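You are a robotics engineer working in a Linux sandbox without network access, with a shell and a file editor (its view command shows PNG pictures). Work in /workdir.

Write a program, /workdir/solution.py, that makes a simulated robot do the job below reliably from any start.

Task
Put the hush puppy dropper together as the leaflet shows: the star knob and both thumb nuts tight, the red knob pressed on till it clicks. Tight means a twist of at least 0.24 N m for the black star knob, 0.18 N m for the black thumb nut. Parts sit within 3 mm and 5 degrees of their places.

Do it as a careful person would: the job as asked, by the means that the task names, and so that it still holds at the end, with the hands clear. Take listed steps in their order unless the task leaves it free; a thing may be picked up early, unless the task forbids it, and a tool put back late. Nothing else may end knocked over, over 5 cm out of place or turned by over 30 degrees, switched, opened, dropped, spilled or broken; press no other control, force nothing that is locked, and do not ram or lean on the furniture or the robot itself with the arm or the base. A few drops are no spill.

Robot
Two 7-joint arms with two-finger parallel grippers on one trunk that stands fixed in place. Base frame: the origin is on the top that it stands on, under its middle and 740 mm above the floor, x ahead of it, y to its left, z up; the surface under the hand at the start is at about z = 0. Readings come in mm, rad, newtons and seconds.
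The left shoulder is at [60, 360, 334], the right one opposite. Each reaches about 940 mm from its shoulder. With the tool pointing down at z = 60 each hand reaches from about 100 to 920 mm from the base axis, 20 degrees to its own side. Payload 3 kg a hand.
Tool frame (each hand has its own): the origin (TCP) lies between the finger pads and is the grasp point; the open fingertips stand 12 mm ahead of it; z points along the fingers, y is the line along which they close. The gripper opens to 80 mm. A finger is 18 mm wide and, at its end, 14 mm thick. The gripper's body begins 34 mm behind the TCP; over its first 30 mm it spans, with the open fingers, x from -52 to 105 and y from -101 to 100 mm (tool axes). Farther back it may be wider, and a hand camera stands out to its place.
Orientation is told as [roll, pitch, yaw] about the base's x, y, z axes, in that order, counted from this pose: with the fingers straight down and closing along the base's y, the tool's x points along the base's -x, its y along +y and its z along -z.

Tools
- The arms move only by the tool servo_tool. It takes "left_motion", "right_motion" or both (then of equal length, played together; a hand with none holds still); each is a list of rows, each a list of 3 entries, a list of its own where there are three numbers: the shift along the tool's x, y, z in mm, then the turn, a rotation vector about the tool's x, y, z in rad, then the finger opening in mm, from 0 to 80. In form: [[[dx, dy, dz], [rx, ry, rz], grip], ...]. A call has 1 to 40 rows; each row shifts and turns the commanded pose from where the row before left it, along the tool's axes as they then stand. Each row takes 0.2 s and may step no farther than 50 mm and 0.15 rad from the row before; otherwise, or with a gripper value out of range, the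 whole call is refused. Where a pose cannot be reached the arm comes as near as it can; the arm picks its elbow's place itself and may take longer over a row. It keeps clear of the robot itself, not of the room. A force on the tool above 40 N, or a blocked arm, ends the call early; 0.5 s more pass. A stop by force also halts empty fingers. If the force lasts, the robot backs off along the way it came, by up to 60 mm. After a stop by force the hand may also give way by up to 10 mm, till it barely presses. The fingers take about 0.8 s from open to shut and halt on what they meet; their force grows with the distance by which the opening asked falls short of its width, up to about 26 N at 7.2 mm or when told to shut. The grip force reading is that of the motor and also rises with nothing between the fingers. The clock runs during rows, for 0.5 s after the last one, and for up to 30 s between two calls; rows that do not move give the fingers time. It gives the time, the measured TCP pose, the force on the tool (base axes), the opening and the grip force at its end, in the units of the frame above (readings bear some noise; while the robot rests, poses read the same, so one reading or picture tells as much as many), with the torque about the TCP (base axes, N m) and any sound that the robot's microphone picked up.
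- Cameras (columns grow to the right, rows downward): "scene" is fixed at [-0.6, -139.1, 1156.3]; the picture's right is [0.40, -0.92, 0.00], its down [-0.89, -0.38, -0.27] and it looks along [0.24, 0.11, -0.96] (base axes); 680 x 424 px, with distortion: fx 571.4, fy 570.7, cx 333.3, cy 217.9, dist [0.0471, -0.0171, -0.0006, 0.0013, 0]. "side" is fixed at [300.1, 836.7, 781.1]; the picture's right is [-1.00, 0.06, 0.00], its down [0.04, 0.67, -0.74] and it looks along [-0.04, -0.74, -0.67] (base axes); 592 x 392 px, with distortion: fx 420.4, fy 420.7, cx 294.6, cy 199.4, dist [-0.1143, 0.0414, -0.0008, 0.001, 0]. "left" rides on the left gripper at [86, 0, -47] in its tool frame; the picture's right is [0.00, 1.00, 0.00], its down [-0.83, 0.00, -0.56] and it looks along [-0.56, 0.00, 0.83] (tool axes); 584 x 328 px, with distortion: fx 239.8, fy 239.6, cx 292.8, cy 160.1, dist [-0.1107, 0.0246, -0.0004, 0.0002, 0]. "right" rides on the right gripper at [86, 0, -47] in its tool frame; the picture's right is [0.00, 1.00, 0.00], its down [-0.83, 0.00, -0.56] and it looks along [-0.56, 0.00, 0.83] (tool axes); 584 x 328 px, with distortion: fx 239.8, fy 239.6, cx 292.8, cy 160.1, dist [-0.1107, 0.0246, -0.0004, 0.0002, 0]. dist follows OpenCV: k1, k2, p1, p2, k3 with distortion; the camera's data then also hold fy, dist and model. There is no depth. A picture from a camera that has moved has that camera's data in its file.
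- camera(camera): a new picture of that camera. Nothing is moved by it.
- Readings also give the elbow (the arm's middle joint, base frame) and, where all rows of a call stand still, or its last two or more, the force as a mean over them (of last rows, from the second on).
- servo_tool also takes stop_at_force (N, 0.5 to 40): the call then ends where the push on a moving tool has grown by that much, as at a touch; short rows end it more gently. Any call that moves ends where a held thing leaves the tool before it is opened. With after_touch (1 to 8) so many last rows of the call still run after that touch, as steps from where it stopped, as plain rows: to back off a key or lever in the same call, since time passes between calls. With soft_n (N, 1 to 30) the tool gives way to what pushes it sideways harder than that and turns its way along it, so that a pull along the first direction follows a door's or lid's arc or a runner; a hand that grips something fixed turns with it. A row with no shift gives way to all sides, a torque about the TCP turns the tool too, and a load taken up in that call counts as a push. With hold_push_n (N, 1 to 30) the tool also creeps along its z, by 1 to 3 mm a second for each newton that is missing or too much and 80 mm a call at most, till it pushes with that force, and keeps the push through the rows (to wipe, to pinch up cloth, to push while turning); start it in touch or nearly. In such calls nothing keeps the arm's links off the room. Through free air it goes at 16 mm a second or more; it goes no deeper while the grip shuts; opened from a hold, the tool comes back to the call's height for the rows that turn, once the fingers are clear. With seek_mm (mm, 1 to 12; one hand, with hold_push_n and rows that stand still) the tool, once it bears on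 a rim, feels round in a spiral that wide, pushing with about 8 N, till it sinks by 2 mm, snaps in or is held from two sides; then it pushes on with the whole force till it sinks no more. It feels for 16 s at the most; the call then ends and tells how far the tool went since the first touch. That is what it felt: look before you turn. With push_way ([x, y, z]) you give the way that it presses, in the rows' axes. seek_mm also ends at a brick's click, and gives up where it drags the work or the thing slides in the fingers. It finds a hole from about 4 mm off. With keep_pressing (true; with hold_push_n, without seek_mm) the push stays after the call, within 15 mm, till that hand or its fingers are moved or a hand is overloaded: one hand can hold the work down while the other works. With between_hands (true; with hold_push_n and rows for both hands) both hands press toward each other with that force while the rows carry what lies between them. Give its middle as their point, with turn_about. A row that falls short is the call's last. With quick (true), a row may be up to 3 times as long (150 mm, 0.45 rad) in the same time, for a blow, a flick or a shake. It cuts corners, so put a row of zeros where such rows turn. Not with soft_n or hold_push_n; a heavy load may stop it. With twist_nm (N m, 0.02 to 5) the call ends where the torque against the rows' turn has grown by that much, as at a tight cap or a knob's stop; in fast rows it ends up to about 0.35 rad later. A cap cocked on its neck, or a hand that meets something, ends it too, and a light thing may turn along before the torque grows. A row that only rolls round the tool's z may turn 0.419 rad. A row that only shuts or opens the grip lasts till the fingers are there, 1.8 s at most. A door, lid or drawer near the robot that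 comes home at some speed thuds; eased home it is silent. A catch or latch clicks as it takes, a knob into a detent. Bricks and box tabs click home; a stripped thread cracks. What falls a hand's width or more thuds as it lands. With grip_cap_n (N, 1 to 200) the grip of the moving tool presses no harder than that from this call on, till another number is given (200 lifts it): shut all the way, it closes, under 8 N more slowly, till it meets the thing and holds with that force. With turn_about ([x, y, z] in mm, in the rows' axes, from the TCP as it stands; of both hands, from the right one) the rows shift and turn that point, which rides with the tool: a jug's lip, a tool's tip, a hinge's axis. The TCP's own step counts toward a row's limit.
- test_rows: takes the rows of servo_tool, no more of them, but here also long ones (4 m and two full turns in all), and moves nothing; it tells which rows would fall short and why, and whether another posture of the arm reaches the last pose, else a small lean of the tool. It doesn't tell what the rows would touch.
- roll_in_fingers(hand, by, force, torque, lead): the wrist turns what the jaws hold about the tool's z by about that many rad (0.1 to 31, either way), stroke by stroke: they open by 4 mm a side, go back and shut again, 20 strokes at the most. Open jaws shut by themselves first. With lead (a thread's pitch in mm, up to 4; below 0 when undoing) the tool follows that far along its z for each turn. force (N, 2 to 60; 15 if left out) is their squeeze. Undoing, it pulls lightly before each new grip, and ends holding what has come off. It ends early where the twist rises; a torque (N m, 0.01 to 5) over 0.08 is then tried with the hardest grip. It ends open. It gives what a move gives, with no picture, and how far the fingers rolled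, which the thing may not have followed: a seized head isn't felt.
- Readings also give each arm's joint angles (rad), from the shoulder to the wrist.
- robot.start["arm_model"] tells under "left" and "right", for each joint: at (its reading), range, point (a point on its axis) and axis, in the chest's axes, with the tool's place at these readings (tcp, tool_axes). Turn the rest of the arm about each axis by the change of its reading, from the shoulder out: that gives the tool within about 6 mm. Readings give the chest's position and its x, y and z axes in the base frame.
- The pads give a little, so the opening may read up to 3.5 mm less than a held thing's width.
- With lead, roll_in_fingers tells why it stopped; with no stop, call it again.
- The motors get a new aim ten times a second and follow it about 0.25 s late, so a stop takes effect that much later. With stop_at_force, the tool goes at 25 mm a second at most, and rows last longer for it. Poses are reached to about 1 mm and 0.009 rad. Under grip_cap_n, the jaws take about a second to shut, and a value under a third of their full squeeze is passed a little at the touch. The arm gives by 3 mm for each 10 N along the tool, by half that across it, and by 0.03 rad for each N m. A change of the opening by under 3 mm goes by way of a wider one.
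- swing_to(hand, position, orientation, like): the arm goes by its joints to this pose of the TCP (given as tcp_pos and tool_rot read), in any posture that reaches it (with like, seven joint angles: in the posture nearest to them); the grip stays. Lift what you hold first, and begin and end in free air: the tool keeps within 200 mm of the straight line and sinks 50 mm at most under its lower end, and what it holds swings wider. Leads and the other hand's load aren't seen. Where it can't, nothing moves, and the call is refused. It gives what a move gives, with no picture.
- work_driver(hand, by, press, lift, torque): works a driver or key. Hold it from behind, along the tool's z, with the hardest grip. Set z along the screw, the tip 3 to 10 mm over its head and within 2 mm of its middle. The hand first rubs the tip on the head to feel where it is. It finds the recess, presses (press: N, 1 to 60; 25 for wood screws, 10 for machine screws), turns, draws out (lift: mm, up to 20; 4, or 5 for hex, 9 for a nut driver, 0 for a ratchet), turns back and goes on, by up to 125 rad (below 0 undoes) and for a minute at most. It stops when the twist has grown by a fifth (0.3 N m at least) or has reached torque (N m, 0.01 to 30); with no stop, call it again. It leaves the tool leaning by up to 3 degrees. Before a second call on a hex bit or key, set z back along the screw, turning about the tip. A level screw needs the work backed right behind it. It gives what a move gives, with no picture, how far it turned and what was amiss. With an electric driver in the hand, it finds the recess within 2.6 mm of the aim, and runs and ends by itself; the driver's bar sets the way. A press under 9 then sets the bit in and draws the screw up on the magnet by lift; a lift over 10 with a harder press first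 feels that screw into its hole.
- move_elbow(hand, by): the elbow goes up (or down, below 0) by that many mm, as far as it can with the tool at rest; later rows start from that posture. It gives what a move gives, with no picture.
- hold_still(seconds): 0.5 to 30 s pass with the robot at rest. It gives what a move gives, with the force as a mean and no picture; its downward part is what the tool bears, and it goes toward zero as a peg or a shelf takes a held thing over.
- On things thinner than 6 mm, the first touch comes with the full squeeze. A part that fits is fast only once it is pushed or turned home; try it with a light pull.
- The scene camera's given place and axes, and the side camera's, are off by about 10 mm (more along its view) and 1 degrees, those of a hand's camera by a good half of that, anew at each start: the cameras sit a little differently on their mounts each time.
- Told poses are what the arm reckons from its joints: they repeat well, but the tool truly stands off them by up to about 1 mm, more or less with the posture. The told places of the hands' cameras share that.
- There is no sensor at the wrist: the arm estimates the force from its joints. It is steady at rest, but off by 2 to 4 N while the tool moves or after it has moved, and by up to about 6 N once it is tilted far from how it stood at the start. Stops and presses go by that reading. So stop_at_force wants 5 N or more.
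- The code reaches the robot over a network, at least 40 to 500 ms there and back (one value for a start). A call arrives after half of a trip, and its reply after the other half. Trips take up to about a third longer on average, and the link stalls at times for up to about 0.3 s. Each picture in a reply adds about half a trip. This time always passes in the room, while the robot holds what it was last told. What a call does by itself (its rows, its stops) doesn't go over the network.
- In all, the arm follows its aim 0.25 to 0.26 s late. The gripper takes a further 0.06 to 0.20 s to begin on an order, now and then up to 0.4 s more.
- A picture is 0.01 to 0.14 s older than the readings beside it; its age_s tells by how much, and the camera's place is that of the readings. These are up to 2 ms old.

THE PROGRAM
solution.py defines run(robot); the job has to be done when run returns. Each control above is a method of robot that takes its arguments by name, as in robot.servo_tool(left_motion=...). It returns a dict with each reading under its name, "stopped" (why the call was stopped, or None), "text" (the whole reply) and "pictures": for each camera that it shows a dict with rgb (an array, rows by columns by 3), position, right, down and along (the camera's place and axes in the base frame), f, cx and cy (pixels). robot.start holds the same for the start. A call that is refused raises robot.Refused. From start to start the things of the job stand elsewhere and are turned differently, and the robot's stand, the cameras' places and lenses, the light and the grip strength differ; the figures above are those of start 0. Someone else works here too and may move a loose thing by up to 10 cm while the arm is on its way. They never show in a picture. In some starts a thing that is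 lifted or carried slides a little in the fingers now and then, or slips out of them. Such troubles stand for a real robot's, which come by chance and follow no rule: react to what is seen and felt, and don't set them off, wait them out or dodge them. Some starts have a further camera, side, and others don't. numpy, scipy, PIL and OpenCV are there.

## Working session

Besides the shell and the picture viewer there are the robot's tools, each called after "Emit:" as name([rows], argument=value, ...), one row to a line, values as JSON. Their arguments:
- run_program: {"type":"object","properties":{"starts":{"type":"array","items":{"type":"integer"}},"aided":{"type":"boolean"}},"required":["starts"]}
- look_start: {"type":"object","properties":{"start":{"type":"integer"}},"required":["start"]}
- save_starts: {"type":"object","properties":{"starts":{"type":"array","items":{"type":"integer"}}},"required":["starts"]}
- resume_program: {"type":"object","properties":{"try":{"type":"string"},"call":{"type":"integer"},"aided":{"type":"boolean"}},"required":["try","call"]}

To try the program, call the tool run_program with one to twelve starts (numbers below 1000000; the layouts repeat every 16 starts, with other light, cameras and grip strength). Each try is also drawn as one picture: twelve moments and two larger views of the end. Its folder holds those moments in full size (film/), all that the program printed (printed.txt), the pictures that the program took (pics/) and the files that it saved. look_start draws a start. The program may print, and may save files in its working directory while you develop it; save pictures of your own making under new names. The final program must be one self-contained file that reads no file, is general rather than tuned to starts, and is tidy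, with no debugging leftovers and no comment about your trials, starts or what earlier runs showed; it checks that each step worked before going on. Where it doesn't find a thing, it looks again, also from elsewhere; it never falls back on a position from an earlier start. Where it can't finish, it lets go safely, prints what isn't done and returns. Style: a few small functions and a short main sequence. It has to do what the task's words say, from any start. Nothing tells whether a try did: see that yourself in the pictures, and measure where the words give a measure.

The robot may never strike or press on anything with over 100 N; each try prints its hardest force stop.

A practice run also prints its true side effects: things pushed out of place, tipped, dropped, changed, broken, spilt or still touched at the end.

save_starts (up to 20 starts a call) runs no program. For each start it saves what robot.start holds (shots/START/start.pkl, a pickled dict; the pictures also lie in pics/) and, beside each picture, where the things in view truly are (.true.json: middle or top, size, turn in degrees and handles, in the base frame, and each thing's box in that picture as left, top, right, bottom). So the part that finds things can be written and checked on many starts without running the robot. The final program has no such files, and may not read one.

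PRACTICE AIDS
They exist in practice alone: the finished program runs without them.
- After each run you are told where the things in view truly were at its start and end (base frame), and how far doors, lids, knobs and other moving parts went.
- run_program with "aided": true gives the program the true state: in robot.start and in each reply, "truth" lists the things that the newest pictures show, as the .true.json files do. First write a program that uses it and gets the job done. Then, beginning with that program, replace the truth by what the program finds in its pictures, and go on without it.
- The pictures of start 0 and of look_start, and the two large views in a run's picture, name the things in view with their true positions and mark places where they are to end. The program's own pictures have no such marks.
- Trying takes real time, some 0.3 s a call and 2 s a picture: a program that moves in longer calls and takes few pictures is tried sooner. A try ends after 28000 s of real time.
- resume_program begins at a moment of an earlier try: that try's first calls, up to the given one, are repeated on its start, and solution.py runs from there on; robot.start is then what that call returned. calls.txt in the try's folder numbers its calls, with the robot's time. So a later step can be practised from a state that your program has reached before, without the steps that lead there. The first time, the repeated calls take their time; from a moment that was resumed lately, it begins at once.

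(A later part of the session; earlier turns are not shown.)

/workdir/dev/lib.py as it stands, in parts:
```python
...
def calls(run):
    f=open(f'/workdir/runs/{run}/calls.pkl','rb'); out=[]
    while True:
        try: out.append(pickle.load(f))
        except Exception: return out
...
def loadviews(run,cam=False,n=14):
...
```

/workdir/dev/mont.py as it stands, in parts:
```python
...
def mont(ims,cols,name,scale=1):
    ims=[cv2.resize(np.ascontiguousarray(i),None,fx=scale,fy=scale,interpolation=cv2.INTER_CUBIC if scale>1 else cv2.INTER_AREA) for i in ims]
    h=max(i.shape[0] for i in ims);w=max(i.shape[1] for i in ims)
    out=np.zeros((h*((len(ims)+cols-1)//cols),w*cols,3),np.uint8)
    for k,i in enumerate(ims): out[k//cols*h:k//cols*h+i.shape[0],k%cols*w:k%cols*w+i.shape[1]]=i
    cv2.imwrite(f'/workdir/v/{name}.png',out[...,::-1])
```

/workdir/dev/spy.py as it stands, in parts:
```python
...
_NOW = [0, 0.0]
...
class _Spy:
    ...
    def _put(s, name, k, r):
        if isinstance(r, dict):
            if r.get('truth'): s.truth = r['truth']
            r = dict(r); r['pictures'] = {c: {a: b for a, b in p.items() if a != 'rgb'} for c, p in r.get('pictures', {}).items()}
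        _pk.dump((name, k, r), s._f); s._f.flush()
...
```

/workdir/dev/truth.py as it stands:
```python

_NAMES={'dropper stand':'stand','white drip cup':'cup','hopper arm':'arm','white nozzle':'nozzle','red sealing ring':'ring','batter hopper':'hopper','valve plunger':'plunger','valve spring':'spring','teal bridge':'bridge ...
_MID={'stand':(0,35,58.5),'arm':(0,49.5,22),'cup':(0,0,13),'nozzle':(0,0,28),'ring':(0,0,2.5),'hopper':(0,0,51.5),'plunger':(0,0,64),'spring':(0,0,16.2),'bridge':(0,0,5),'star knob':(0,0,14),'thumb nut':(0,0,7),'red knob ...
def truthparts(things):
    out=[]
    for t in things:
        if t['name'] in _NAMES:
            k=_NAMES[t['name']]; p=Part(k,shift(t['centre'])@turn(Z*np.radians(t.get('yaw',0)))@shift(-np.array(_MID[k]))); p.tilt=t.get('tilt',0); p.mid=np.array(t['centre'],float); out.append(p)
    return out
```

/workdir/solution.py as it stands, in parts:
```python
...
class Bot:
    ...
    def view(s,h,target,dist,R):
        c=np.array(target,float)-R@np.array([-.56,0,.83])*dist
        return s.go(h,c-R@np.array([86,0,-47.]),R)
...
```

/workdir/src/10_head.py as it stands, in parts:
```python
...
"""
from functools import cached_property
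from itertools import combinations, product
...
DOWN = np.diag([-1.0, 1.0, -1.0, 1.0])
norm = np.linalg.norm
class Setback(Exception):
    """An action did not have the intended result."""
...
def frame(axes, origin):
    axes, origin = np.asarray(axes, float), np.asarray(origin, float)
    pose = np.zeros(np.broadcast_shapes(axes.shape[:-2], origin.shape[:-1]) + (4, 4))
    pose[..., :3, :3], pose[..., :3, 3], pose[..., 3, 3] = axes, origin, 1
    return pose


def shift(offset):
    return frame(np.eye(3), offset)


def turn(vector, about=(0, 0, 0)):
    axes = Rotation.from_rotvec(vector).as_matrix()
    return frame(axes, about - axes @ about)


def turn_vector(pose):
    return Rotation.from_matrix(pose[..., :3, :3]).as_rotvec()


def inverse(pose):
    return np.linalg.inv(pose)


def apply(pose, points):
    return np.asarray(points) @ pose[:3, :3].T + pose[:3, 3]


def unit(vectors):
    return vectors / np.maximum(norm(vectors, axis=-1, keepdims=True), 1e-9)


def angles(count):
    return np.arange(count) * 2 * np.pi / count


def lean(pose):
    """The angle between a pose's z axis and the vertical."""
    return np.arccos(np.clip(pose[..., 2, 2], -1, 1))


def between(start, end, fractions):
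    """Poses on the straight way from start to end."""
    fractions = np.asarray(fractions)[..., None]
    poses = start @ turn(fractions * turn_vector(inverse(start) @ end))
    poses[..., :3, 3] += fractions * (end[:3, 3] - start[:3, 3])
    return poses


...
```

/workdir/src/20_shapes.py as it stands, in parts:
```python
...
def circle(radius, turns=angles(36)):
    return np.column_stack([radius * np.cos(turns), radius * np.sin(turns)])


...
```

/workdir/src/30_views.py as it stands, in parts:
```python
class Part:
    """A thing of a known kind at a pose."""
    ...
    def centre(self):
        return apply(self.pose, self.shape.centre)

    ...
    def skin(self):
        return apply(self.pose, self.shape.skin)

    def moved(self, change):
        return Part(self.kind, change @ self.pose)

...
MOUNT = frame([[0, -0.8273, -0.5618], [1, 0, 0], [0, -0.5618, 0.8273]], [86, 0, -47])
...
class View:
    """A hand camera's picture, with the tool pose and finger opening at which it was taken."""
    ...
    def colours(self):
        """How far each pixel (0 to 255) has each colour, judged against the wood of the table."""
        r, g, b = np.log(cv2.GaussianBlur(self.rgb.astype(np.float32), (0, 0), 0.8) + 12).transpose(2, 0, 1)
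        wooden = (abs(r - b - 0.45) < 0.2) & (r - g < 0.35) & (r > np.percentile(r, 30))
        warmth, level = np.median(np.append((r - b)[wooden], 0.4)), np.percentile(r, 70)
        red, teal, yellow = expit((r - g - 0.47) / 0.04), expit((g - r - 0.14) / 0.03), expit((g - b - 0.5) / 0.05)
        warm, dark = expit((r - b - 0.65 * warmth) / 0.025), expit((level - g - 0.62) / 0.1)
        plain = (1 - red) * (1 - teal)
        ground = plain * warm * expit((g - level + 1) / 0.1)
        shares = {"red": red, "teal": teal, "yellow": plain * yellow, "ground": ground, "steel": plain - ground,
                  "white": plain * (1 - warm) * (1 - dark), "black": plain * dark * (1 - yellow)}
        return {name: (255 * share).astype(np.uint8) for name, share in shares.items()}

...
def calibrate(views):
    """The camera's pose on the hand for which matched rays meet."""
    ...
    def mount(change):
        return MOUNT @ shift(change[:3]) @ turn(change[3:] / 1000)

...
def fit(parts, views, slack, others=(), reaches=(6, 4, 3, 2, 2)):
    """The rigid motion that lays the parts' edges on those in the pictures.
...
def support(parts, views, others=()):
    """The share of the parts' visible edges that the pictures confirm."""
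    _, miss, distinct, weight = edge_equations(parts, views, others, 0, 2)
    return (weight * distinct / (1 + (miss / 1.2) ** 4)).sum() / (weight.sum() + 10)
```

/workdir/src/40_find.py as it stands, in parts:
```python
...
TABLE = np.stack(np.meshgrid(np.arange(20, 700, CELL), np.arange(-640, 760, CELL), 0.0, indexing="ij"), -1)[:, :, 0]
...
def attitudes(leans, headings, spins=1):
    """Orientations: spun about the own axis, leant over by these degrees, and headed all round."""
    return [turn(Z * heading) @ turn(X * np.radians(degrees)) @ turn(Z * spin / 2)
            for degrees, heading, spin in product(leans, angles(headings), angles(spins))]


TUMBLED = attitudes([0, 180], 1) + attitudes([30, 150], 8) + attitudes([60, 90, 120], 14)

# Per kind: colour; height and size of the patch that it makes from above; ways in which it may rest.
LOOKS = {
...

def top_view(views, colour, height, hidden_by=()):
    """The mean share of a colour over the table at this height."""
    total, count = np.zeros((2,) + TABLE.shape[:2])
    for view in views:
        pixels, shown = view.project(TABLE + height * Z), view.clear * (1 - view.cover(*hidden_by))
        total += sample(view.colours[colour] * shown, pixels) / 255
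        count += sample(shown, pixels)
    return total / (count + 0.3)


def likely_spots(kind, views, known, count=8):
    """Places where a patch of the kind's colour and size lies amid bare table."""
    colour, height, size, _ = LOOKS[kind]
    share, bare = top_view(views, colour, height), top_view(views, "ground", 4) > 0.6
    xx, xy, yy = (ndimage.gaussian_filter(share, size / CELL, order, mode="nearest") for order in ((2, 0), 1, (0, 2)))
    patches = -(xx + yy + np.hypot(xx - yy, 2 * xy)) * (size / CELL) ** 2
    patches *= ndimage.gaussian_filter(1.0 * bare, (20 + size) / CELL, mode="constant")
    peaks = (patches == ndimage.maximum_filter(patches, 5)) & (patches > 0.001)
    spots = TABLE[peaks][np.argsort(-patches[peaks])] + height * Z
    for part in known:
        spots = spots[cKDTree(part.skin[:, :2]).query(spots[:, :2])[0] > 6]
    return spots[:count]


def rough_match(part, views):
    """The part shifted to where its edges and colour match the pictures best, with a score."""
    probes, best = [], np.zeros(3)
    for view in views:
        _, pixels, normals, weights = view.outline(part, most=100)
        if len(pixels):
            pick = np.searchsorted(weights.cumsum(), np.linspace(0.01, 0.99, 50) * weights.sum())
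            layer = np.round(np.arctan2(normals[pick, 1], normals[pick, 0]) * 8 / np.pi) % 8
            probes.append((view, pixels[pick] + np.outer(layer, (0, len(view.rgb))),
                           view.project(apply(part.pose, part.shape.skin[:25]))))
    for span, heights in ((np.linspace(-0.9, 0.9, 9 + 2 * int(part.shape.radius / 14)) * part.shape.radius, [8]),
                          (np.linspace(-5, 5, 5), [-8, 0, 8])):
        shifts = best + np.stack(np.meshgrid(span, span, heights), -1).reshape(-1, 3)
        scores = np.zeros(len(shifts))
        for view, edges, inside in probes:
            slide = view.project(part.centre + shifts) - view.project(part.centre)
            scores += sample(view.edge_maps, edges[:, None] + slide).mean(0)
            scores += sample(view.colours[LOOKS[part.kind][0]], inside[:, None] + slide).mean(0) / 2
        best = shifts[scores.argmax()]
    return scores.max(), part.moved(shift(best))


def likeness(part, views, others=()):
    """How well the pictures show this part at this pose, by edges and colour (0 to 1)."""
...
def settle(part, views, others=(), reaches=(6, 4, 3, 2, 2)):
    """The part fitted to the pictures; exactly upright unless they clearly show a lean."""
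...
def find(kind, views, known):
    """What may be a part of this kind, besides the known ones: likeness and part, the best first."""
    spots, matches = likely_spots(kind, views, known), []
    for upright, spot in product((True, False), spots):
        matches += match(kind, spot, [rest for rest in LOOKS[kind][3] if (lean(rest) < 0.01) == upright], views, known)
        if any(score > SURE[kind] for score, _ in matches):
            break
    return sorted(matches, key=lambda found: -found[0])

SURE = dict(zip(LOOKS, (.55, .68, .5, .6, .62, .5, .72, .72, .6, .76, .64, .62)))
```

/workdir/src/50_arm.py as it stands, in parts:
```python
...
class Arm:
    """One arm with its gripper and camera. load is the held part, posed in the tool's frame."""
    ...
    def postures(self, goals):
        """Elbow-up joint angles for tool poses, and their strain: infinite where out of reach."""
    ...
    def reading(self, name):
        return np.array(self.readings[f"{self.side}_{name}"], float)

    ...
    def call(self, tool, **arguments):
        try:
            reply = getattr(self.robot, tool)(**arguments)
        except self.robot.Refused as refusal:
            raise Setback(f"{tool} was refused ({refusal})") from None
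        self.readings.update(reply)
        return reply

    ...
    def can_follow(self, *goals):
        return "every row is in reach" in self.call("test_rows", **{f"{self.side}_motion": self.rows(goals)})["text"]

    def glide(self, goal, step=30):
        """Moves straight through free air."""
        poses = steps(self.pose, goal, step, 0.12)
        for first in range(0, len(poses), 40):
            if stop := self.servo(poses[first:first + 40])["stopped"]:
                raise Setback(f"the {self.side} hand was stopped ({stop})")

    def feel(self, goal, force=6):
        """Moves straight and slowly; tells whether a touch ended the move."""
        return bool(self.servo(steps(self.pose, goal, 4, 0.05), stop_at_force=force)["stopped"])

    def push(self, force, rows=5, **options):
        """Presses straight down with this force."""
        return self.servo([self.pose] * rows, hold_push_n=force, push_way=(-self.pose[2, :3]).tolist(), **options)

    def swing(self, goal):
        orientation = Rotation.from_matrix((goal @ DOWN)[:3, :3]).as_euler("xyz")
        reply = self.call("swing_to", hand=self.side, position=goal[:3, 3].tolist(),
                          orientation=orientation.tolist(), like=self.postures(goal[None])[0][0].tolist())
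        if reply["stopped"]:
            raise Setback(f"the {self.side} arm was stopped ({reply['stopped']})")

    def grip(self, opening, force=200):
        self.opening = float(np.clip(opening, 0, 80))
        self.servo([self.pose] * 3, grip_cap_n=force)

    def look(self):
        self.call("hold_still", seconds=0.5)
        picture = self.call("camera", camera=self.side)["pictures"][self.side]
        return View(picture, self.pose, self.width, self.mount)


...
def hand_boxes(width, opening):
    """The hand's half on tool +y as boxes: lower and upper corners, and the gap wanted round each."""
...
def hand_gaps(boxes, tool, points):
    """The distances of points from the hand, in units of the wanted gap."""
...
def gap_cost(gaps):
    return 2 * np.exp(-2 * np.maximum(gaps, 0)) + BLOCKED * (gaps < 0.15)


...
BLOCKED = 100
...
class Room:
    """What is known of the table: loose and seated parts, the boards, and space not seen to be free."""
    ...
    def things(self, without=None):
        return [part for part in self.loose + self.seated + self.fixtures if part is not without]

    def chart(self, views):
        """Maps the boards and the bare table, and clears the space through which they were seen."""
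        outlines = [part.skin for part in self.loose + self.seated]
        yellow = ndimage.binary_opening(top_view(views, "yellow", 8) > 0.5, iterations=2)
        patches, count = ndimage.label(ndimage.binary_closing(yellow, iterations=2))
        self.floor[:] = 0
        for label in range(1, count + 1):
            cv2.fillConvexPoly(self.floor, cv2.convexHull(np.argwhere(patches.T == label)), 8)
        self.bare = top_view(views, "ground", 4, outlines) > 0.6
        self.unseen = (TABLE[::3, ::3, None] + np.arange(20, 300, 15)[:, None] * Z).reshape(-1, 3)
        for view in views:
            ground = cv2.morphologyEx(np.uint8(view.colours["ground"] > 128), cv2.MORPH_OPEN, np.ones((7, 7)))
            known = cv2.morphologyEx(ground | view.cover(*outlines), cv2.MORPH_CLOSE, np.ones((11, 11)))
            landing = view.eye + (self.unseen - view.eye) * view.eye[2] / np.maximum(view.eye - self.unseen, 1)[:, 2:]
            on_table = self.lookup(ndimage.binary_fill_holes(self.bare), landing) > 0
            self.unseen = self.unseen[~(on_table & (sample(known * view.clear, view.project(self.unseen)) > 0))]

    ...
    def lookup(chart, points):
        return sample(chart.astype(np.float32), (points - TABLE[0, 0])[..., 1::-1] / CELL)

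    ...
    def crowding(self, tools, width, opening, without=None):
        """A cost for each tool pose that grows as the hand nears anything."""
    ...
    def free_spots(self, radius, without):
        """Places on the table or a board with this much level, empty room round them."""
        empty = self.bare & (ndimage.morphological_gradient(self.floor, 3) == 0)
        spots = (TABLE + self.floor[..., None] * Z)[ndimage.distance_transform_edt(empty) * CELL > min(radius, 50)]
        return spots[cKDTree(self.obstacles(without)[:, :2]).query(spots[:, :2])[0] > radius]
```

```bash
cd /workdir && python3 - <<'E'
s=open('src/50_arm.py').read()
s=s.replace('''        yellow = ndimage.binary_opening(top_view(views, "yellow", 8) > 0.5, iterations=2)
        patches, count = ndimage.label(ndimage.binary_closing(yellow, iterations=2))
''','''        patches, _ = ndimage.label(top_view(views, "ground", 4, outlines) > 0.6)
        self.bare = ndimage.binary_fill_holes(patches == np.bincount(patches[patches > 0]).argmax())
        patches, count = ndimage.label(ndimage.binary_opening(self.bare * top_view(views, "yellow", 8) > 0.5, iterations=2))
''').replace('''        self.bare = top_view(views, "ground", 4, outlines) > 0.6
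''','').replace("self.lookup(ndimage.binary_fill_holes(self.bare), landing)","self.lookup(self.bare, landing)")
open('src/50_arm.py','w').write(s)
s=open('src/10_head.py').read()
s=s.replace("from functools import cached_property","from collections import namedtuple\nfrom functools import cache, cached_property")
open('src/10_head.py','w').write(s)
s=open('src/40_find.py').read()
a=s.index('# Per kind'); b=s.index('def top_view')
s=s[:a]+'''# A kind's colour, the height and size of its patch from above, the likeness of a sure match, its ways of resting.
Look = namedtuple("Look", "colour height size sure rests")
LOOKS = {
    "stand": Look("teal", 15, 45, 0.55, attitudes([0], 60)),
    "bridge": Look("teal", 18, 12, 0.7, attitudes([0], 72)[:36] + attitudes([90], 72)[:36]),
    "arm": Look("white", 20, 18, 0.6, attitudes([0, 168], 60)),
    "hopper": Look("steel", 70, 28, 0.5, attitudes([0], 48)[:24] + attitudes([62], 36) + attitudes([180], 48)[:24]),
    "ring": Look("red", 14, 15, 0.62, attitudes([0], 1) + attitudes([30], 8)),
    "plunger": Look("red", 26, 9, 0.5, attitudes([0], 1) + attitudes([75, 93], 48)),
    "red knob": Look("red", 24, 10, 0.72, TUMBLED),
    "cup": Look("white", 22, 18, 0.72, TUMBLED),
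    "nozzle": Look("white", 34, 14, 0.6, TUMBLED),
    "thumb nut": Look("black", 13, 8, 0.76, TUMBLED),
    "star knob": Look("black", 22, 11, 0.66, TUMBLED),
    "spring": Look("steel", 20, 6, 0.6, attitudes([0], 1) + attitudes([60], 14) + attitudes([90], 24)[:12]),
}


'''+s[b:]
s=s.replace("colour, height, size, _ = LOOKS[kind]","colour, height, size = LOOKS[kind][:3]").replace("LOOKS[part.kind][0]","LOOKS[part.kind].colour").replace("LOOKS[kind][3]","LOOKS[kind].rests").replace("SURE[kind]","LOOKS[kind].sure")
s=s[:s.index('SURE = dict')]
open('src/40_find.py','w').write(s)
s=open('src/30_views.py').read()
s=s.replace('''"ground": ground, "steel": plain - ground,
''','''"ground": ground,
                  "steel": (plain - ground) * expit((r - b + 0.15) / 0.025),
''')
open('src/30_views.py','w').write(s)
E
cat > src/60_plan.py <<'E'

# ---------------------------------------------------------------- grasps

def across(*heights):
    return [((0, 0, height), X, 0.4 * rank) for rank, height in enumerate(heights)]


def wall_pinches(radius, height, turns):
    ways = np.column_stack([circle(1, np.pi / 2 + np.array(turns)), np.zeros(len(turns))])
    return [(radius * way + height * Z, sign * way, abs(way[0])) for way in ways for sign in (1, -1)]


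# Where a kind is gripped (point, closing direction, cost), how far the TCP may stay behind that point,
# the width there, the opening to come with, the grip force, and the kind's symmetry about its axis.
Hold = namedtuple("Hold", "places depths width opening force symmetry")
HOLDS = {
    "cup": Hold(across(18), (0, 5), 55.8, 72, 200, 24),
    "arm": Hold([((0, y, 9), sign * X, abs(y - 44) / 15) for y in (34, 44, 58, 72) for sign in (1, -1)],
                (4.5, 7), 35.4, 52, 200, 1),
    "star knob": Hold([((1.3, 0, 20), sign * X, 0) for sign in (1, -1)], (0, 5), 33.3, 50, 200, 5),
    "nozzle": Hold(across(39), (9, 5, 0), 46, 60, 200, 24),
    "ring": Hold(across(2.5), (8,), 47, 60, 5, 24),
    "hopper": Hold(wall_pinches(50.5, 68, (0, 0.35, -0.35, 0.7, -0.7, 0.95, -0.95)), (0, 5), 3, 22, 200, 2),
    "plunger": Hold(across(104), (0, 4, 7), 12, 32, 200, 24),
    "spring": Hold(across(24), (0, 4, 7), 19.4, 36, 200, 24),
    "bridge": Hold([((x, 0, 5), Y, abs(x) / 20) for x in (0, 18, -18)], (8,), 24, 38, 200, 2),
    "thumb nut": Hold(across(9), (5, 7, 9), 27.6, 42, 200, 24),
    "red knob": Hold(across(22.4), (0, 4), 32, 48, 200, 24),
}
UPRIGHT_ONLY = ("star knob", "thumb nut", "red knob")


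def spins(kind):
    return turn(np.outer(angles(HOLDS[kind].symmetry), Z))


@cache
def grasps(kind):
    """The tool poses, in the part's frame, at which a kind can be held, and their costs."""
    hold, found = HOLDS[kind], []
    boxes = hand_boxes(hold.width + 6, hold.opening)
    for (point, closing, cost), tilt, depth in product(hold.places, angles(24) - np.pi, hold.depths):
        pose = frame(np.column_stack([np.cross(Z, closing), closing, -Z]), point) @ turn(tilt * Y) @ shift(-depth * Z)
        if hand_gaps(boxes, pose, SHAPES[kind].skin).min() > 0.1:
            found.append((pose, cost + 2 * abs(tilt) + 0.15 * abs(depth - hold.depths[0])))
    return [np.array(column) for column in zip(*found)]


# ---------------------------------------------------------------- planning

class Planner:
    """Chooses arms, grasps and ways through the room."""

    def __init__(self, arms, room):
        self.arms, self.room = arms, room
        self.parks = {arm: shift([340, arm.points[0, 1] + 50 + 70 * np.sign(arm.points[0, 1]), 390]) @ DOWN for arm in arms}
        self.parked = {arm: np.vstack([arm.links(arm.postures(park[None])[0])[0],
                                       apply(park, [(0, 60, -60), (0, -60, -60), (50, 0, -60), (0, 0, -30)])])
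                       for arm, park in self.parks.items()}

    def other(self, arm):
        return self.arms[arm is self.arms[0]]

    def strain(self, arm, tools):
        """A cost for each tool pose from the arm's joint limits and the room that its links need."""
        joints, costs = arm.postures(tools)
        links, obstacles = arm.links(joints), self.room.obstacles()
        obstacles = obstacles[norm((obstacles - arm.points[0])[:, :2], axis=1) > 90]
        for cloud, distance in ((obstacles[::5], 62), (self.parked[self.other(arm)], 120)):
            gaps = cKDTree(cloud).query(links, distance_upper_bound=200)[0].min(1) - distance
            costs += gap_cost(gaps / 25)
        return costs

    def effort(self, arm, kind, tools, without):
        """A cost for each tool pose of going there, gripping or letting go, and leaving again."""
        shape, tools, hold = tools.shape[:-2], tools.reshape(-1, 4, 4), HOLDS[kind]
        costs = np.where(lean(tools) > np.pi / 2, 0.0, np.inf)
        for poses, share in ((tools, 1), (tools @ shift(-STAND_OFF * Z), 0.3), (shift(50 * Z) @ tools, 0.3)):
            for measure in (lambda some: self.strain(arm, some),
                            lambda some: self.room.crowding(some, hold.width, hold.opening, without)):
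                if (possible := costs < BLOCKED).any():
                    more = measure(poses[possible])
                    costs[possible] += np.where(more < BLOCKED, share * more, np.inf)
        return costs.reshape(shape)

    def seating(self, arm, kind, held, seat, without=None):
        """For each grasp: the cost of seating the part with it, and the part's best pose on the seat."""
        targets = seat @ spins(kind)
        costs = np.full((len(held), len(targets)), np.inf)
        usable = lean(held) > (np.pi - 0.15 if kind in UPRIGHT_ONLY else 0)
        costs[usable] = self.effort(arm, kind, targets @ held[usable, None], without)
        return costs.min(1), targets[costs.argmin(1)]

    def resting(self, arm, part, held, fitter):
        """For each grasp: the cost of putting the part down for the fitting arm, and its best pose there."""
        spots, targets, prices = self.room.free_spots(part.shape.radius + 22, part), [np.eye(4)], [np.inf]
        distances = [norm((spots - one.points[0])[:, :2], axis=1) for one in (arm, fitter)]
        awkward = ((distances[0] - 470) / 300) ** 4 + ((distances[1] - 470) / 140) ** 4
        leans = [0] * (part.kind != "plunger") + [lean(part.pose), max(lean(part.pose) - 1.9, 0.3)] * (lean(part.pose) > 1.4)
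        for _ in range(min(4, len(spots))):
            spot, price = spots[awkward.argmin()], awkward.min()
            awkward[norm(spots - spot, axis=1) < 70] += 10
            for attitude in attitudes(np.degrees(leans), 12):
                resting = Part(part.kind, attitude)
                targets.append(shift(spot - (*resting.centre[:2], resting.skin[:, 2].min() - 0.5)) @ attitude)
                prices.append(price + 4 * np.sqrt(lean(attitude)))
        costs = self.effort(arm, part.kind, np.array(targets) @ held[:, None], part) + prices
        return costs.min(1), np.array(targets)[costs.argmin(1)]

    def picks(self, arm, part, held, avoid):
        """For each grasp: the cost of picking the part up with it, and the part's pose that goes with it."""
        poses = part.pose @ spins(part.kind)
        if part.kind in REVERSIBLE:
            poses = np.concatenate([poses, poses @ turn(np.pi * X, part.shape.centre)])
        tools = poses @ held[:, None]
        costs = self.effort(arm, part.kind, tools, part) + 0.5 * (np.pi - lean(tools)) ** 2
        for failed_arm, failed in avoid:
            change = inverse(failed) @ tools
            costs += 4 * (failed_arm is arm) * (norm(change[..., :3, 3], axis=-1) < 20) * (change.trace(0, 2, 3) > 3.8)
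        return costs.min(1), poses[costs.argmin(1)]

    def choose(self, part, seat, avoid):
        """The arm, the part's pose and the grasp to pick it with, and the arm that can seat it best."""
        held, base = grasps(part.kind)
        for chosen in (base < 1.1, base < np.inf):
            some = held[chosen]
            picks = {arm: self.picks(arm, part, some, avoid) for arm in self.arms}
            seats = {arm: self.seating(arm, part.kind, some, seat, part)[0] + base[chosen] for arm in self.arms}
            totals = {arm: picks[arm][0] + seats[arm] for arm in self.arms}
            fitter = min(self.arms, key=lambda arm: seats[arm].min())
            detour = min(seats[fitter].min(), 20) + 3
            if min(total.min() for total in totals.values()) < min(detour, 5):
                break
        for arm in self.arms:
            few = np.argsort(picks[arm][0] + base[chosen])[:10]
            if picks[arm][0][few].min() + detour < min(total.min() for total in totals.values()):
                ending = self.resting(arm, part, some[few], fitter)[0] + base[chosen][few] / 2 + detour
                totals[arm][few] = np.minimum(totals[arm][few], picks[arm][0][few] + ending)
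        arm = min(self.arms, key=lambda one: totals[one].min())
        best = totals[arm].argmin()
        print("choose", part.kind, arm.side, "total %.1f pick %.1f seat %.1f" % (totals[arm][best], picks[arm][0][best], seats[arm][best]), "fitter", fitter.side, "%.1f" % seats[fitter].min(), "tilt %.0f" % np.degrees(np.pi - lean(some[best])), some[best][:3, 3])  # dev
        if not totals[arm][best] < BLOCKED:
            raise Setback(f"no hand can get at the {part.kind}")
        return Plan(arm, picks[arm][1][best], some[best], fitter, totals[arm][best] >= picks[arm][0][best] + seats[arm][best])

    def way_cost(self, arm, ways):
        """A cost for each of several ways, which are rows of tool poses."""
        tools = ways.reshape(-1, 4, 4)
        costs = self.strain(arm, tools) + self.room.crowding(tools, 0, max(arm.width, arm.opening) + 10)
        if arm.load:
            tree = cKDTree(self.room.obstacles())
            costs += [gap_cost(tree.query(apply(tool, arm.load.skin[:300]), distance_upper_bound=30)[0].min() / 8 - 0.4)
                      for tool in tools]
        jumps = abs(np.diff(arm.postures(tools)[0].reshape(len(ways), -1, 7), axis=1)).max((1, 2))
        return costs.reshape(len(ways), -1)[:, 1:].mean(1) + np.where(jumps > 1, np.inf, 0)

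    def is_free(self, arm, goal):
        return self.way_cost(arm, between(arm.pose, goal, np.linspace(0, 1, 9))[None])[0] < 4 and arm.can_follow(goal)

    def way_up(self, arm, pose):
        """A pose above everything on the table that lies on a free straight line from this one."""
        hanging = pose[2, 3] - apply(pose, arm.load.skin if arm.load else [15 * Z])[:, 2].min()
        tallest = max([170] + [part.skin[:, 2].max() for part in self.room.things()])
        rise = min(tallest + 70 + max(hanging, 40), 390) - pose[2, 3]
        if rise < 15:
            return pose
        righted = pose @ turn(np.cross(Z, -pose[2, :3]) / 2)
        for reach, ends in ((0, [pose]), (90, [pose, righted])):
            tops = [shift((*offset, rise)) @ end for offset in circle(reach, angles(8 if reach else 1)) for end in ends]
            costs = self.way_cost(arm, np.array([between(pose, top, np.linspace(0, 1, 9)) for top in tops]))
            if costs.min() < 1:
                break
        return tops[costs.argmin()]

    def travel(self, arm, goal):
        """Takes a hand to a pose in free air: straight if that is short and free, else over everything."""
        other = self.other(arm)
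        if goal is not self.parks[arm] and norm(other.pose - self.parks[other]) > 10:
            self.travel(other, self.parks[other])
        change = abs(arm.postures(goal[None])[0][0] - arm.reading("joint angles")).max()
        if not (change < 0.7 and self.is_free(arm, goal)):
            start, over = self.way_up(arm, arm.pose), self.way_up(arm, goal)
            if norm(start - arm.pose) > 1:
                arm.glide(start)
            arm.swing(over)
        if norm(goal - arm.pose) > 3:
            arm.glide(goal)


Plan = namedtuple("Plan", "arm pose grasp fitter direct")
STAND_OFF = 80

E
cat > src/70_work.py <<'E'

# ---------------------------------------------------------------- the work

def view_pose(x, y, heading, slant, distance=390):
    """The tool pose from which the camera looks at a place on the table, slanted towards the heading."""
    pose = turn(heading * Z) @ turn((0.6 - slant) * Y) @ DOWN
    return shift((x, y, 0) - apply(pose @ MOUNT, distance * Z)) @ pose


SURVEY = {
    "left": [(330, 480, 0, 0), (320, 560, 1.3, 0.35), (330, 250, 0.9, 0.3), (450, 150, -0.3, 0.5),
             (400, 480, -0.7, 0.3), (400, 400, -1.6, 0), (200, 100, -1, 0), (230, 150, -2.8, 0.6)],
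    "right": [(330, -360, 0, 0), (320, -330, -1.2, 0.45), (450, -80, 0.3, 0.5), (420, -250, 1.6, 0),
              (200, 0, 1, 0), (280, 230, 1.6, 0.45), (230, -150, 2.8, 0.6)],
}

# A part goes to this place in the frame of the part that bears it; it first meets the assembly this far above.
Step = namedtuple("Step", "kind bearer place entry")
STEPS = [
    Step("cup", "stand", (0, 0, 15), 5),
    Step("arm", "stand", (0, 0, 88), 16),
    Step("star knob", "stand", (0, 105, 104), 13),
    Step("nozzle", "arm", (0, 0, -18), 34),
    Step("ring", "nozzle", (0, 0, 42), 14),
    Step("hopper", "arm", (0, 0, 29), 15),
    Step("plunger", "hopper", (0, 0, -10), 20),
    Step("spring", "plunger", (0, 0, 60), 68),
    Step("bridge", "hopper", (0, 0, 80), 39),
    Step("thumb nut", "hopper", (70, 0, 90), 13),
    Step("thumb nut", "hopper", (-70, 0, 90), 13),
    Step("red knob", "plunger", (0, 0, 116), 12),
]
TIGHT = {"star knob": 0.24, "thumb nut": 0.18}


class Workshop:
    """The robot at work."""

    def __init__(self, robot):
        readings = dict(robot.start)
        self.arms, self.room = [Arm(robot, side, readings) for side in ("left", "right")], Room()
        self.planner = Planner(self.arms, self.room)
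        self.travel = self.planner.travel

    def tour(self, arm, poses):
        views = []
        for pose in poses:
            try:
                self.travel(arm, pose)
                views.append(arm.look())
            except Setback as setback:
                print(f"A view was left out: {setback}")
        return views

    def survey(self):
        """Looks over the whole table, calibrates the cameras and finds the parts that are still needed."""
        views = []
        for arm in self.arms:
            seen = self.tour(arm, [view_pose(*view) for view in SURVEY[arm.side]])
            if arm.mount is MOUNT:
                arm.mount = calibrate(seen)
                print("mount", arm.side, arm.mount[:3, 3]); keep("mount", arm.side, arm.mount)  # dev
            views += [View(view.picture, view.tool, view.opening, arm.mount) for view in seen]
        self.room.loose = []
        self.find_missing(views)
        self.add_pegs()
        self.room.chart(views)

    def find_missing(self, views):
        room, needed = self.room, ["stand"] + [step.kind for step in STEPS]
        for kind in LOOKS:
            for _ in range(needed.count(kind) - sum(part.kind == kind for part in room.things())):
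                for score, part in find(kind, views, room.loose + room.seated)[:1]:
                    print("found", kind, "%.2f" % score, versus(part))  # dev
                    if score > 0.72 * LOOKS[kind].sure:
                        (room.seated if kind == "stand" else room.loose).append(part)

    def add_pegs(self):
        """The yellow pegs hardly show on their board, so they are placed by the parts that sit on them."""
        origins = {part.kind: part.pose[:3, 3] for part in self.room.loose}
        if not self.room.fixtures and {"ring", "plunger"} <= set(origins):
            x, y, _ = origins["plunger"] - origins["ring"]
            if abs(np.hypot(x, y) - np.hypot(85, 80)) < 5:
                heading = np.arctan2(y, x) - np.arctan2(80, 85)
                self.room.fixtures.append(Part("pegs", shift((*origins["ring"][:2], 8)) @ turn(heading * Z)))

    def bearer(self, step):
        return next(part for part in self.room.seated if part.kind == step.bearer)

    def seat(self, step):
        return self.bearer(step).pose @ shift(step.place)

    def look_round(self, arm, spread):
        """Pictures from both sides of the hand's pose, and last from the pose itself."""
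        home, views = arm.pose, []
        sideways = unit(home[:3, 1] * (1, 1, 0))
        for way in (sideways, -sideways, np.cross(sideways, Z), np.cross(Z, sideways)):
            goal = shift(spread * (way + 0.3 * Z)) @ home
            if len(views) < 2 and self.planner.is_free(arm, goal):
                arm.glide(goal)
                views.append(arm.look())
        arm.glide(home)
        return views + [arm.look()]

    def approach(self, step, avoid):
        """Brings a hand close to a loose part and measures it there; gives the part and the plan for it."""
        for _ in range(4):
            if not any(part.kind == step.kind for part in self.room.loose):
                self.survey()
            part = next((part for part in self.room.loose if part.kind == step.kind), None)
            if part is None:
                raise Setback(f"the {step.kind} is not to be seen")
            plan = self.planner.choose(part, self.seat(step), avoid)
            avoid.append((plan.arm, plan.pose @ plan.grasp))
            plan.arm.opening = 80.0
            self.travel(plan.arm, plan.pose @ plan.grasp @ shift(-STAND_OFF * Z))
            views, others = self.look_round(plan.arm, 60), self.room.things(part)
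            seen = settle(Part(part.kind, plan.pose), views, others, (10, 6, 4, 3, 2))
            print("seen", part.kind, "%.2f" % likeness(seen, views, others), seen.centre - part.centre, versus(seen)); keep("seen", seen.kind, seen.pose)  # dev
            if likeness(seen, views, others) < 0.65 * LOOKS[part.kind].sure:
                self.room.loose.remove(part)
                self.find_missing(views)
            else:
                moved, part.pose = norm(seen.skin - Part(part.kind, plan.pose).skin, axis=1).max(), seen.pose
                if moved < 6:
                    return part, plan
            avoid.pop()
        raise Setback(f"the {step.kind} is not where it seemed to be")

    def pick_up(self, part, plan):
        arm, hold, tool = plan.arm, HOLDS[part.kind], part.pose @ plan.grasp
        arm.opening = float(hold.opening)
        if not arm.can_follow(tool):
            raise Setback(f"the {part.kind} is out of reach")
        arm.glide(tool @ shift(-35 * Z), 12)
        if arm.feel(tool @ shift(-8 * Z)) or arm.feel(tool) and norm(arm.pose - tool) > 4:
            raise Setback(f"the fingers met something on their way to the {part.kind}")
        print("at grasp", (inverse(tool) @ arm.pose)[:3, 3])  # dev
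        arm.grip(0, hold.force)
        print("gripped", arm.width, arm.reading("grasp_force"), arm.reading("ft_force"))  # dev
        if not hold.width - 6 < arm.width < hold.width + 4:
            raise Setback(f"the fingers missed the {part.kind}")
        arm.load = part.moved(inverse(arm.pose))
        arm.load = arm.load.moved(shift(-(inverse(arm.pose) @ tool)[1, 3] * Y))
        self.room.loose.remove(part)
        arm.glide(shift(50 * Z) @ arm.pose, 10)
        self.measure_load(arm, [arm.look()])

    def measure_load(self, arm, views):
        """Measures how the part sits in the fingers."""
        views = [View(view.picture, np.eye(4), view.opening, arm.mount) for view in views]
        load = arm.load.moved(fit([arm.load], views, (5, 0.5, 5, 0.01, 0.2, 0.01), reaches=(14, 9, 6, 4, 3)))
        print("load loose", load.centre - arm.load.centre, np.degrees(turn_vector(load.pose @ inverse(arm.load.pose))), "%.2f -> %.2f" % (support([arm.load], views), support([load], views)), versus(load.moved(arm.pose)))  # dev
        if norm(load.skin - arm.load.skin, axis=1).max() < 2:
            load = arm.load.moved(fit([arm.load], views, (0.5, 0.3, 0.3, 0.005, 0.015, 0.005), reaches=(5, 3, 3)))
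        keep("load", load.kind, arm.pose @ load.pose)  # dev
        arm.load = load

    def measure_assembly(self, step, views):
        seated, bearer = self.room.seated, self.bearer(step)
        change = fit(seated, views, (5, 5, 2, 1e-4, 1e-4, 0.05), reaches=(8, 5, 3, 2))
        print("assembly", apply(change, bearer.centre) - bearer.centre, np.degrees(turn_vector(change))[2].round(2))  # dev
        for part in seated:
            part.pose = change @ part.pose
        slack = (2, 2, 0.3, 0.05, 0.05, 1e-4) if bearer.kind == "plunger" else (0.5, 0.5, 0.2, 1e-4, 1e-4, 0.005)
        change = fit([bearer], views, slack, self.room.things(bearer), (4, 3, 2))
        print("  bearer", apply(change, bearer.centre) - bearer.centre, np.degrees(turn_vector(change)), "%.2f" % support([bearer.moved(change)], views, self.room.things(bearer)), versus(bearer.moved(change)))  # dev
        bearer.pose = change @ bearer.pose
        keep("assembly", [(p.kind, p.pose) for p in seated])  # dev

    def let_go(self, arm):
        """Opens the fingers, backs off and gives the part as it then lies."""
        part, arm.load = arm.load.moved(arm.pose), None
        self.room.loose.insert(0, part)
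        arm.grip(HOLDS[part.kind].opening)
        arm.glide(arm.pose @ shift(-STAND_OFF * Z), 12)
        arm.opening = 80.0
        return part

    def put_down(self, arm, fitter):
        cost, target = self.planner.resting(arm, arm.load.moved(arm.pose), inverse(arm.load.pose)[None], fitter)
        print("put down", cost, target[0][:3, 3], np.degrees(lean(target[0])))  # dev
        if not cost[0] < BLOCKED:
            raise Setback(f"there is no room to put the {arm.load.kind} down")
        self.travel(arm, shift(50 * Z) @ target[0] @ inverse(arm.load.pose))
        self.measure_load(arm, [arm.look()])
        arm.glide(shift(12 * Z) @ target[0] @ inverse(arm.load.pose))
        arm.feel(shift(-4 * Z) @ target[0] @ inverse(arm.load.pose), 5)
        self.let_go(arm)

    def insert(self, arm, step):
        """Lowers the held part onto its place."""
        cost, target = self.planner.seating(arm, step.kind, inverse(arm.load.pose)[None], self.seat(step))
        if not cost[0] < BLOCKED:
            raise Setback(f"the {step.kind} cannot be seated as it is held")
        spin = inverse(self.seat(step)) @ target[0]

        def above(height):
            return shift(height * Z) @ self.seat(step) @ spin @ inverse(arm.load.pose)

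        self.travel(arm, above(step.entry + (100 if step.kind == "plunger" else 40)))
        views = self.look_round(arm, 45)
        self.measure_load(arm, views[-1:])
        self.measure_assembly(step, views)
        arm.glide(above(step.entry + 14), 15)
        arm.glide(above(step.entry + 6), 4)
        print("hover", (arm.pose - above(step.entry + 6))[:3, 3], arm.reading("ft_force")); arm.look(); keep("hover", step.kind, arm.pose @ arm.load.pose)  # dev
        arm.feel(above(-3))
        print("felt", (arm.pose - above(0))[:3, 3], arm.reading("ft_force"))  # dev
        if (arm.pose - above(0))[2, 3] > 2:
            reply = arm.push(10, seek_mm=3)
            print("sought", (arm.pose - above(0))[:3, 3], arm.reading("ft_force"), said(reply))  # dev
        if step.kind in TIGHT:
            for _ in range(4):
                reply = arm.call("roll_in_fingers", hand=arm.side, by=31, torque=1.4 * TIGHT[step.kind], lead=1.25)
                print("rolled", (arm.pose - above(0))[:3, 3], arm.reading("ft_force"), said(reply))  # dev
                if reply["stopped"]:
                    break
        if step.kind == "red knob":
            reply = arm.push(25, 10)
            print("pressed", (arm.pose - above(0))[:3, 3], arm.reading("ft_force"), said(reply))  # dev

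    def confirm(self, arm, step, part):
        views, others = self.look_round(arm, 50), self.room.things(part)
        self.measure_assembly(step, views)
        part.pose = settle(part, views, others).pose
        print("seated", part.kind, (inverse(self.seat(step)) @ part.pose)[:3, 3], "%.2f" % likeness(part, views, others), versus(part)); keep("seated", part.kind, part.pose)  # dev
        self.room.loose.remove(part)
        self.room.seated.append(part)

    def assemble(self, step):
        avoid = []
        for _ in range(3):
            part, plan = self.approach(step, avoid)
            self.pick_up(part, plan)
            if plan.direct:
                self.insert(plan.arm, step)
                return self.confirm(plan.arm, step, self.let_go(plan.arm))
            self.put_down(plan.arm, plan.fitter)


def run(robot):
    workshop = Workshop(robot)
    workshop.survey()
    for step in STEPS:
        print("=====", step.kind)  # dev
        workshop.assemble(step)
E
cat >> dev/truth.py <<'E'
_TRUTH=[None]
def versus(part):
    s=f"at {part.pose[:3,3].round(1)} lean {np.degrees(lean(part.pose)):.1f}"
    P=[p for p in truthparts(_TRUTH[0] or []) if p.kind==part.kind]
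    if P:
        m=apply(part.pose,_MID[part.kind]); p=min(P,key=lambda p:norm(p.mid-m)); s+=f" | err {(m-p.mid).round(1)} tilt {p.tilt:.0f}"
    return s
def said(reply):
    return ' / '.join(l for l in reply['text'].split('\n') if not l.startswith(('left','right','chest','time_s')))[:400]
def keep(*a):
    if '_NOW' in globals():
        with open('keep.pkl','ab') as f: _pk.dump((_NOW[0],*a),f)
E
python3 - <<'E'
import pickle
L=pickle.load(open('/workdir/runs/004_start13/log.pkl','rb')); print(str(L[0]['truth'])[:300])
s=open('/workdir/dev/spy.py').read()
s=s.replace("if r.get('truth'): s.truth = r['truth']","if r.get('truth'):\n                s.truth = r['truth']; names = {t['name'] for t in s.truth}; _TRUTH[0] = [t for t in (_TRUTH[0] or []) if t['name'] not in names] + s.truth")
open('/workdir/dev/spy.py','w').write(s)
E
cat > build.sh <<'E'
#!/bin/bash
# ./build.sh -> final (dev lines stripped); ./build.sh dev [extra files] -> with harness
cd /workdir
if [ "$1" = dev ]; then shift; cat src/*.py "$@" dev/truth.py dev/spy.py > solution.py; else cat src/*.py | grep -v '# dev$' > solution.py; fi
python3 -c "import ast;ast.parse(open('solution.py').read())"; wc -l solution.py
E
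cat > dev/plan.py <<'E'
# offline planning test on a run's survey
exec(open('/workdir/dev/lib.py').read())
class R: pass
for run in sys.argv[1:]:
    r=R(); r.start=calls(run)[0][2]; w=Workshop(r); V=loadviews(run,n=8)[:15]; _p=print
    print=lambda *a:None
    w.find_missing(V); w.add_pegs(); t=time.time(); w.room.chart(V); print=_p; print(run,'chart %.1f'%(time.time()-t),len(w.room.unseen),len(w.room.fixtures))
    H=np.zeros(TABLE.shape[:2]); 
    for p in w.room.unseen[np.argsort(w.room.unseen[:,2])]: i,j=((p-TABLE[0,0])[:2]/5).astype(int); H[i:i+3,j:j+3]=p[2]
    mont([np.dstack([H*.85,w.room.bare*120,w.room.floor*30]).astype(np.uint8)[::-1,::-1]],1,'b',3)
    for step in STEPS:
        part=next((p for p in w.room.loose if p.kind==step.kind),None); t=time.time()
        if part:
            try: w.planner.choose(part,w.seat(step),[])
            except Setback as e: print(e)
            w.room.loose.remove(part)
            if time.time()-t>4: print('   %.1fs'%(time.time()-t))
        w.room.seated.append(Part(step.kind,w.seat(step)))
E
export OMP_NUM_THREADS=1 OPENBLAS_NUM_THREADS=1; python3 dev/plan.py 007_start3 007_start0
```

```text
[{'name': 'dropper stand', 'centre': [368.0, 169.0, 59.0], 'size': [130.0, 190.0, 117.0], 'yaw': -93.0, 'tilt': 0, 'foot_top_z': [0.0, 117.0]}, {'name': 'white drip cup', 'centre': [330.0, -283.0, 13.0], 'size': [57.0, 57.0, 26.0], 'yaw': -173.0, 'tilt': 0, 'foot_top_z': [0.0, 26.0]}, {'name': 'hopp
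007_start3 chart 0.2 51765 1
choose cup right total 4.6 pick 1.1 seat 3.5 fitter left 3.2 tilt 30 [ 0.   -2.5  22.33]Traceback (most recent call last):
  File "/workdir/dev/plan.py", line 14, in <module>
    try: w.planner.choose(part,w.seat(step),[])
         ~~~~~~~~~~~~~~~~^^^^^^^^^^^^^^^^^^^^^^
  File "/workdir/src/60_plan.py", line 137, in choose
    ending = self.resting(arm, part, some[few], fitter)[0] + base[chosen][few] / 2 + detour
             ~~~~~~~~~~~~^^^^^^^^^^^^^^^^^^^^^^^^^^^^^^
  File "/workdir/src/60_plan.py", line 99, in resting
    leans = [0] * (part.kind != "plunger") + [lean(part.pose), max(lean(part.pose) - 1.9, 0.3)] * (lean(part.pose) > 1.4)
                                             ~~~~~~~~~~~~~~~~~~~~~~~~~~~~~~~~~~~~~~~~~~~~~~~~~~~^~~~~~~~~~~~~~~~~~~~~~~~~
TypeError: can't multiply sequence by non-int of type 'numpy.bool'
```

```bash
cd /workdir && python3 - <<'E'
s=open('src/60_plan.py').read()
s=s.replace('''        leans = [0] * (part.kind != "plunger") + [lean(part.pose), max(lean(part.pose) - 1.9, 0.3)] * (lean(part.pose) > 1.4)
''','''        leans = [] if part.kind == "plunger" else [0]
        if lean(part.pose) > 1.4:
            leans += [lean(part.pose), max(lean(part.pose) - 1.9, 0.3)]
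''')
open('src/60_plan.py','w').write(s)
E
export OMP_NUM_THREADS=1 OPENBLAS_NUM_THREADS=1; python3 dev/plan.py 007_start3 007_start0
```

```text
007_start3 chart 0.2 51765 1
choose cup right total 4.6 pick 1.1 seat 3.5 fitter left 3.2 tilt 30 [ 0.   -2.5  22.33]
choose arm left total 14.0 pick 3.3 seat 13.8 fitter right 1.1 tilt 30 [ 0.   75.5  15.06]
choose star knob left total 9.0 pick 4.7 seat 4.2 fitter right 4.1 tilt 0 [ 1.3  0.  20. ]
choose nozzle right total 3.8 pick 1.6 seat 2.2 fitter right 1.1 tilt 15 [ 0.   -2.33 47.69]
choose ring right total 3.2 pick 1.0 seat 2.2 fitter right 1.6 tilt 15 [ 0.   -2.07 10.23]
choose hopper left total 14.8 pick 11.3 seat 3.5 fitter right 1.1 tilt 0 [32.53 38.62 73.  ]
choose plunger right total 10.6 pick 9.2 seat 1.3 fitter right 0.5 tilt 15 [  0.   0. 104.]
   7.0s
choose spring right total 6.1 pick 0.8 seat 5.2 fitter right 5.2 tilt 30 [ 0.   -3.5  30.06]
choose bridge right total 3.0 pick 1.2 seat 1.8 fitter right 1.8 tilt 0 [ 0.  0. 13.]
choose thumb nut left total 3.7 pick 2.4 seat 1.2 fitter right 1.1 tilt 0 [ 0.  0. 14.]
choose thumb nut left total 13.7 pick 8.6 seat inf fitter right 0.6 tilt 15 [ 0.    2.33 17.69]
choose red knob right total 3.9 pick 3.5 seat 0.4 fitter right 0.4 tilt 0 [ 0.   0.  22.4]
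007_start0 chart 0.2 52261 1
choose cup left total 6.2 pick 2.2 seat 4.0 fitter right 4.0 tilt 30 [ 0.   -2.5  22.33]
choose arm left total inf pick inf seat inf fitter right 1.9 tilt 180 [ 0.  34.   4.5]
no hand can get at the arm
choose star knob left total 5.2 pick 0.6 seat 4.6 fitter right 4.5 tilt 0 [ 1.3  0.  20. ]
choose nozzle right total 4.8 pick 2.7 seat 2.1 fitter right 1.0 tilt 15 [ 0.   -2.33 47.69]
choose ring left total 2.4 pick 0.7 seat 1.6 fitter right 1.5 tilt 0 [ 0.   0.  10.5]
choose hopper right total 2.1 pick 0.9 seat 1.2 fitter right 1.2 tilt 0 [ 0.  50.5 68. ]
choose plunger right total 4.6 pick 3.7 seat 0.9 fitter right 0.3 tilt 15 [  0.   0. 104.]
   6.8s
choose spring right total 7.4 pick 2.2 seat 5.2 fitter left 4.6 tilt 30 [ 0.    3.5  30.06]
choose bridge left total 4.1 pick 1.6 seat 2.5 fitter right 1.7 tilt 0 [18.  0. 13.]
choose thumb nut left total 1.7 pick 1.2 seat 0.5 fitter left 0.5 tilt 0 [ 0.  0. 14.]
choose thumb nut right total 22.5 pick 7.8 seat inf fitter right 0.5 tilt 45 [ 0.   -6.36 15.36]
choose red knob left total 19.5 pick 5.6 seat inf fitter right 0.3 tilt 45 [ 0.   0.  22.4]
```

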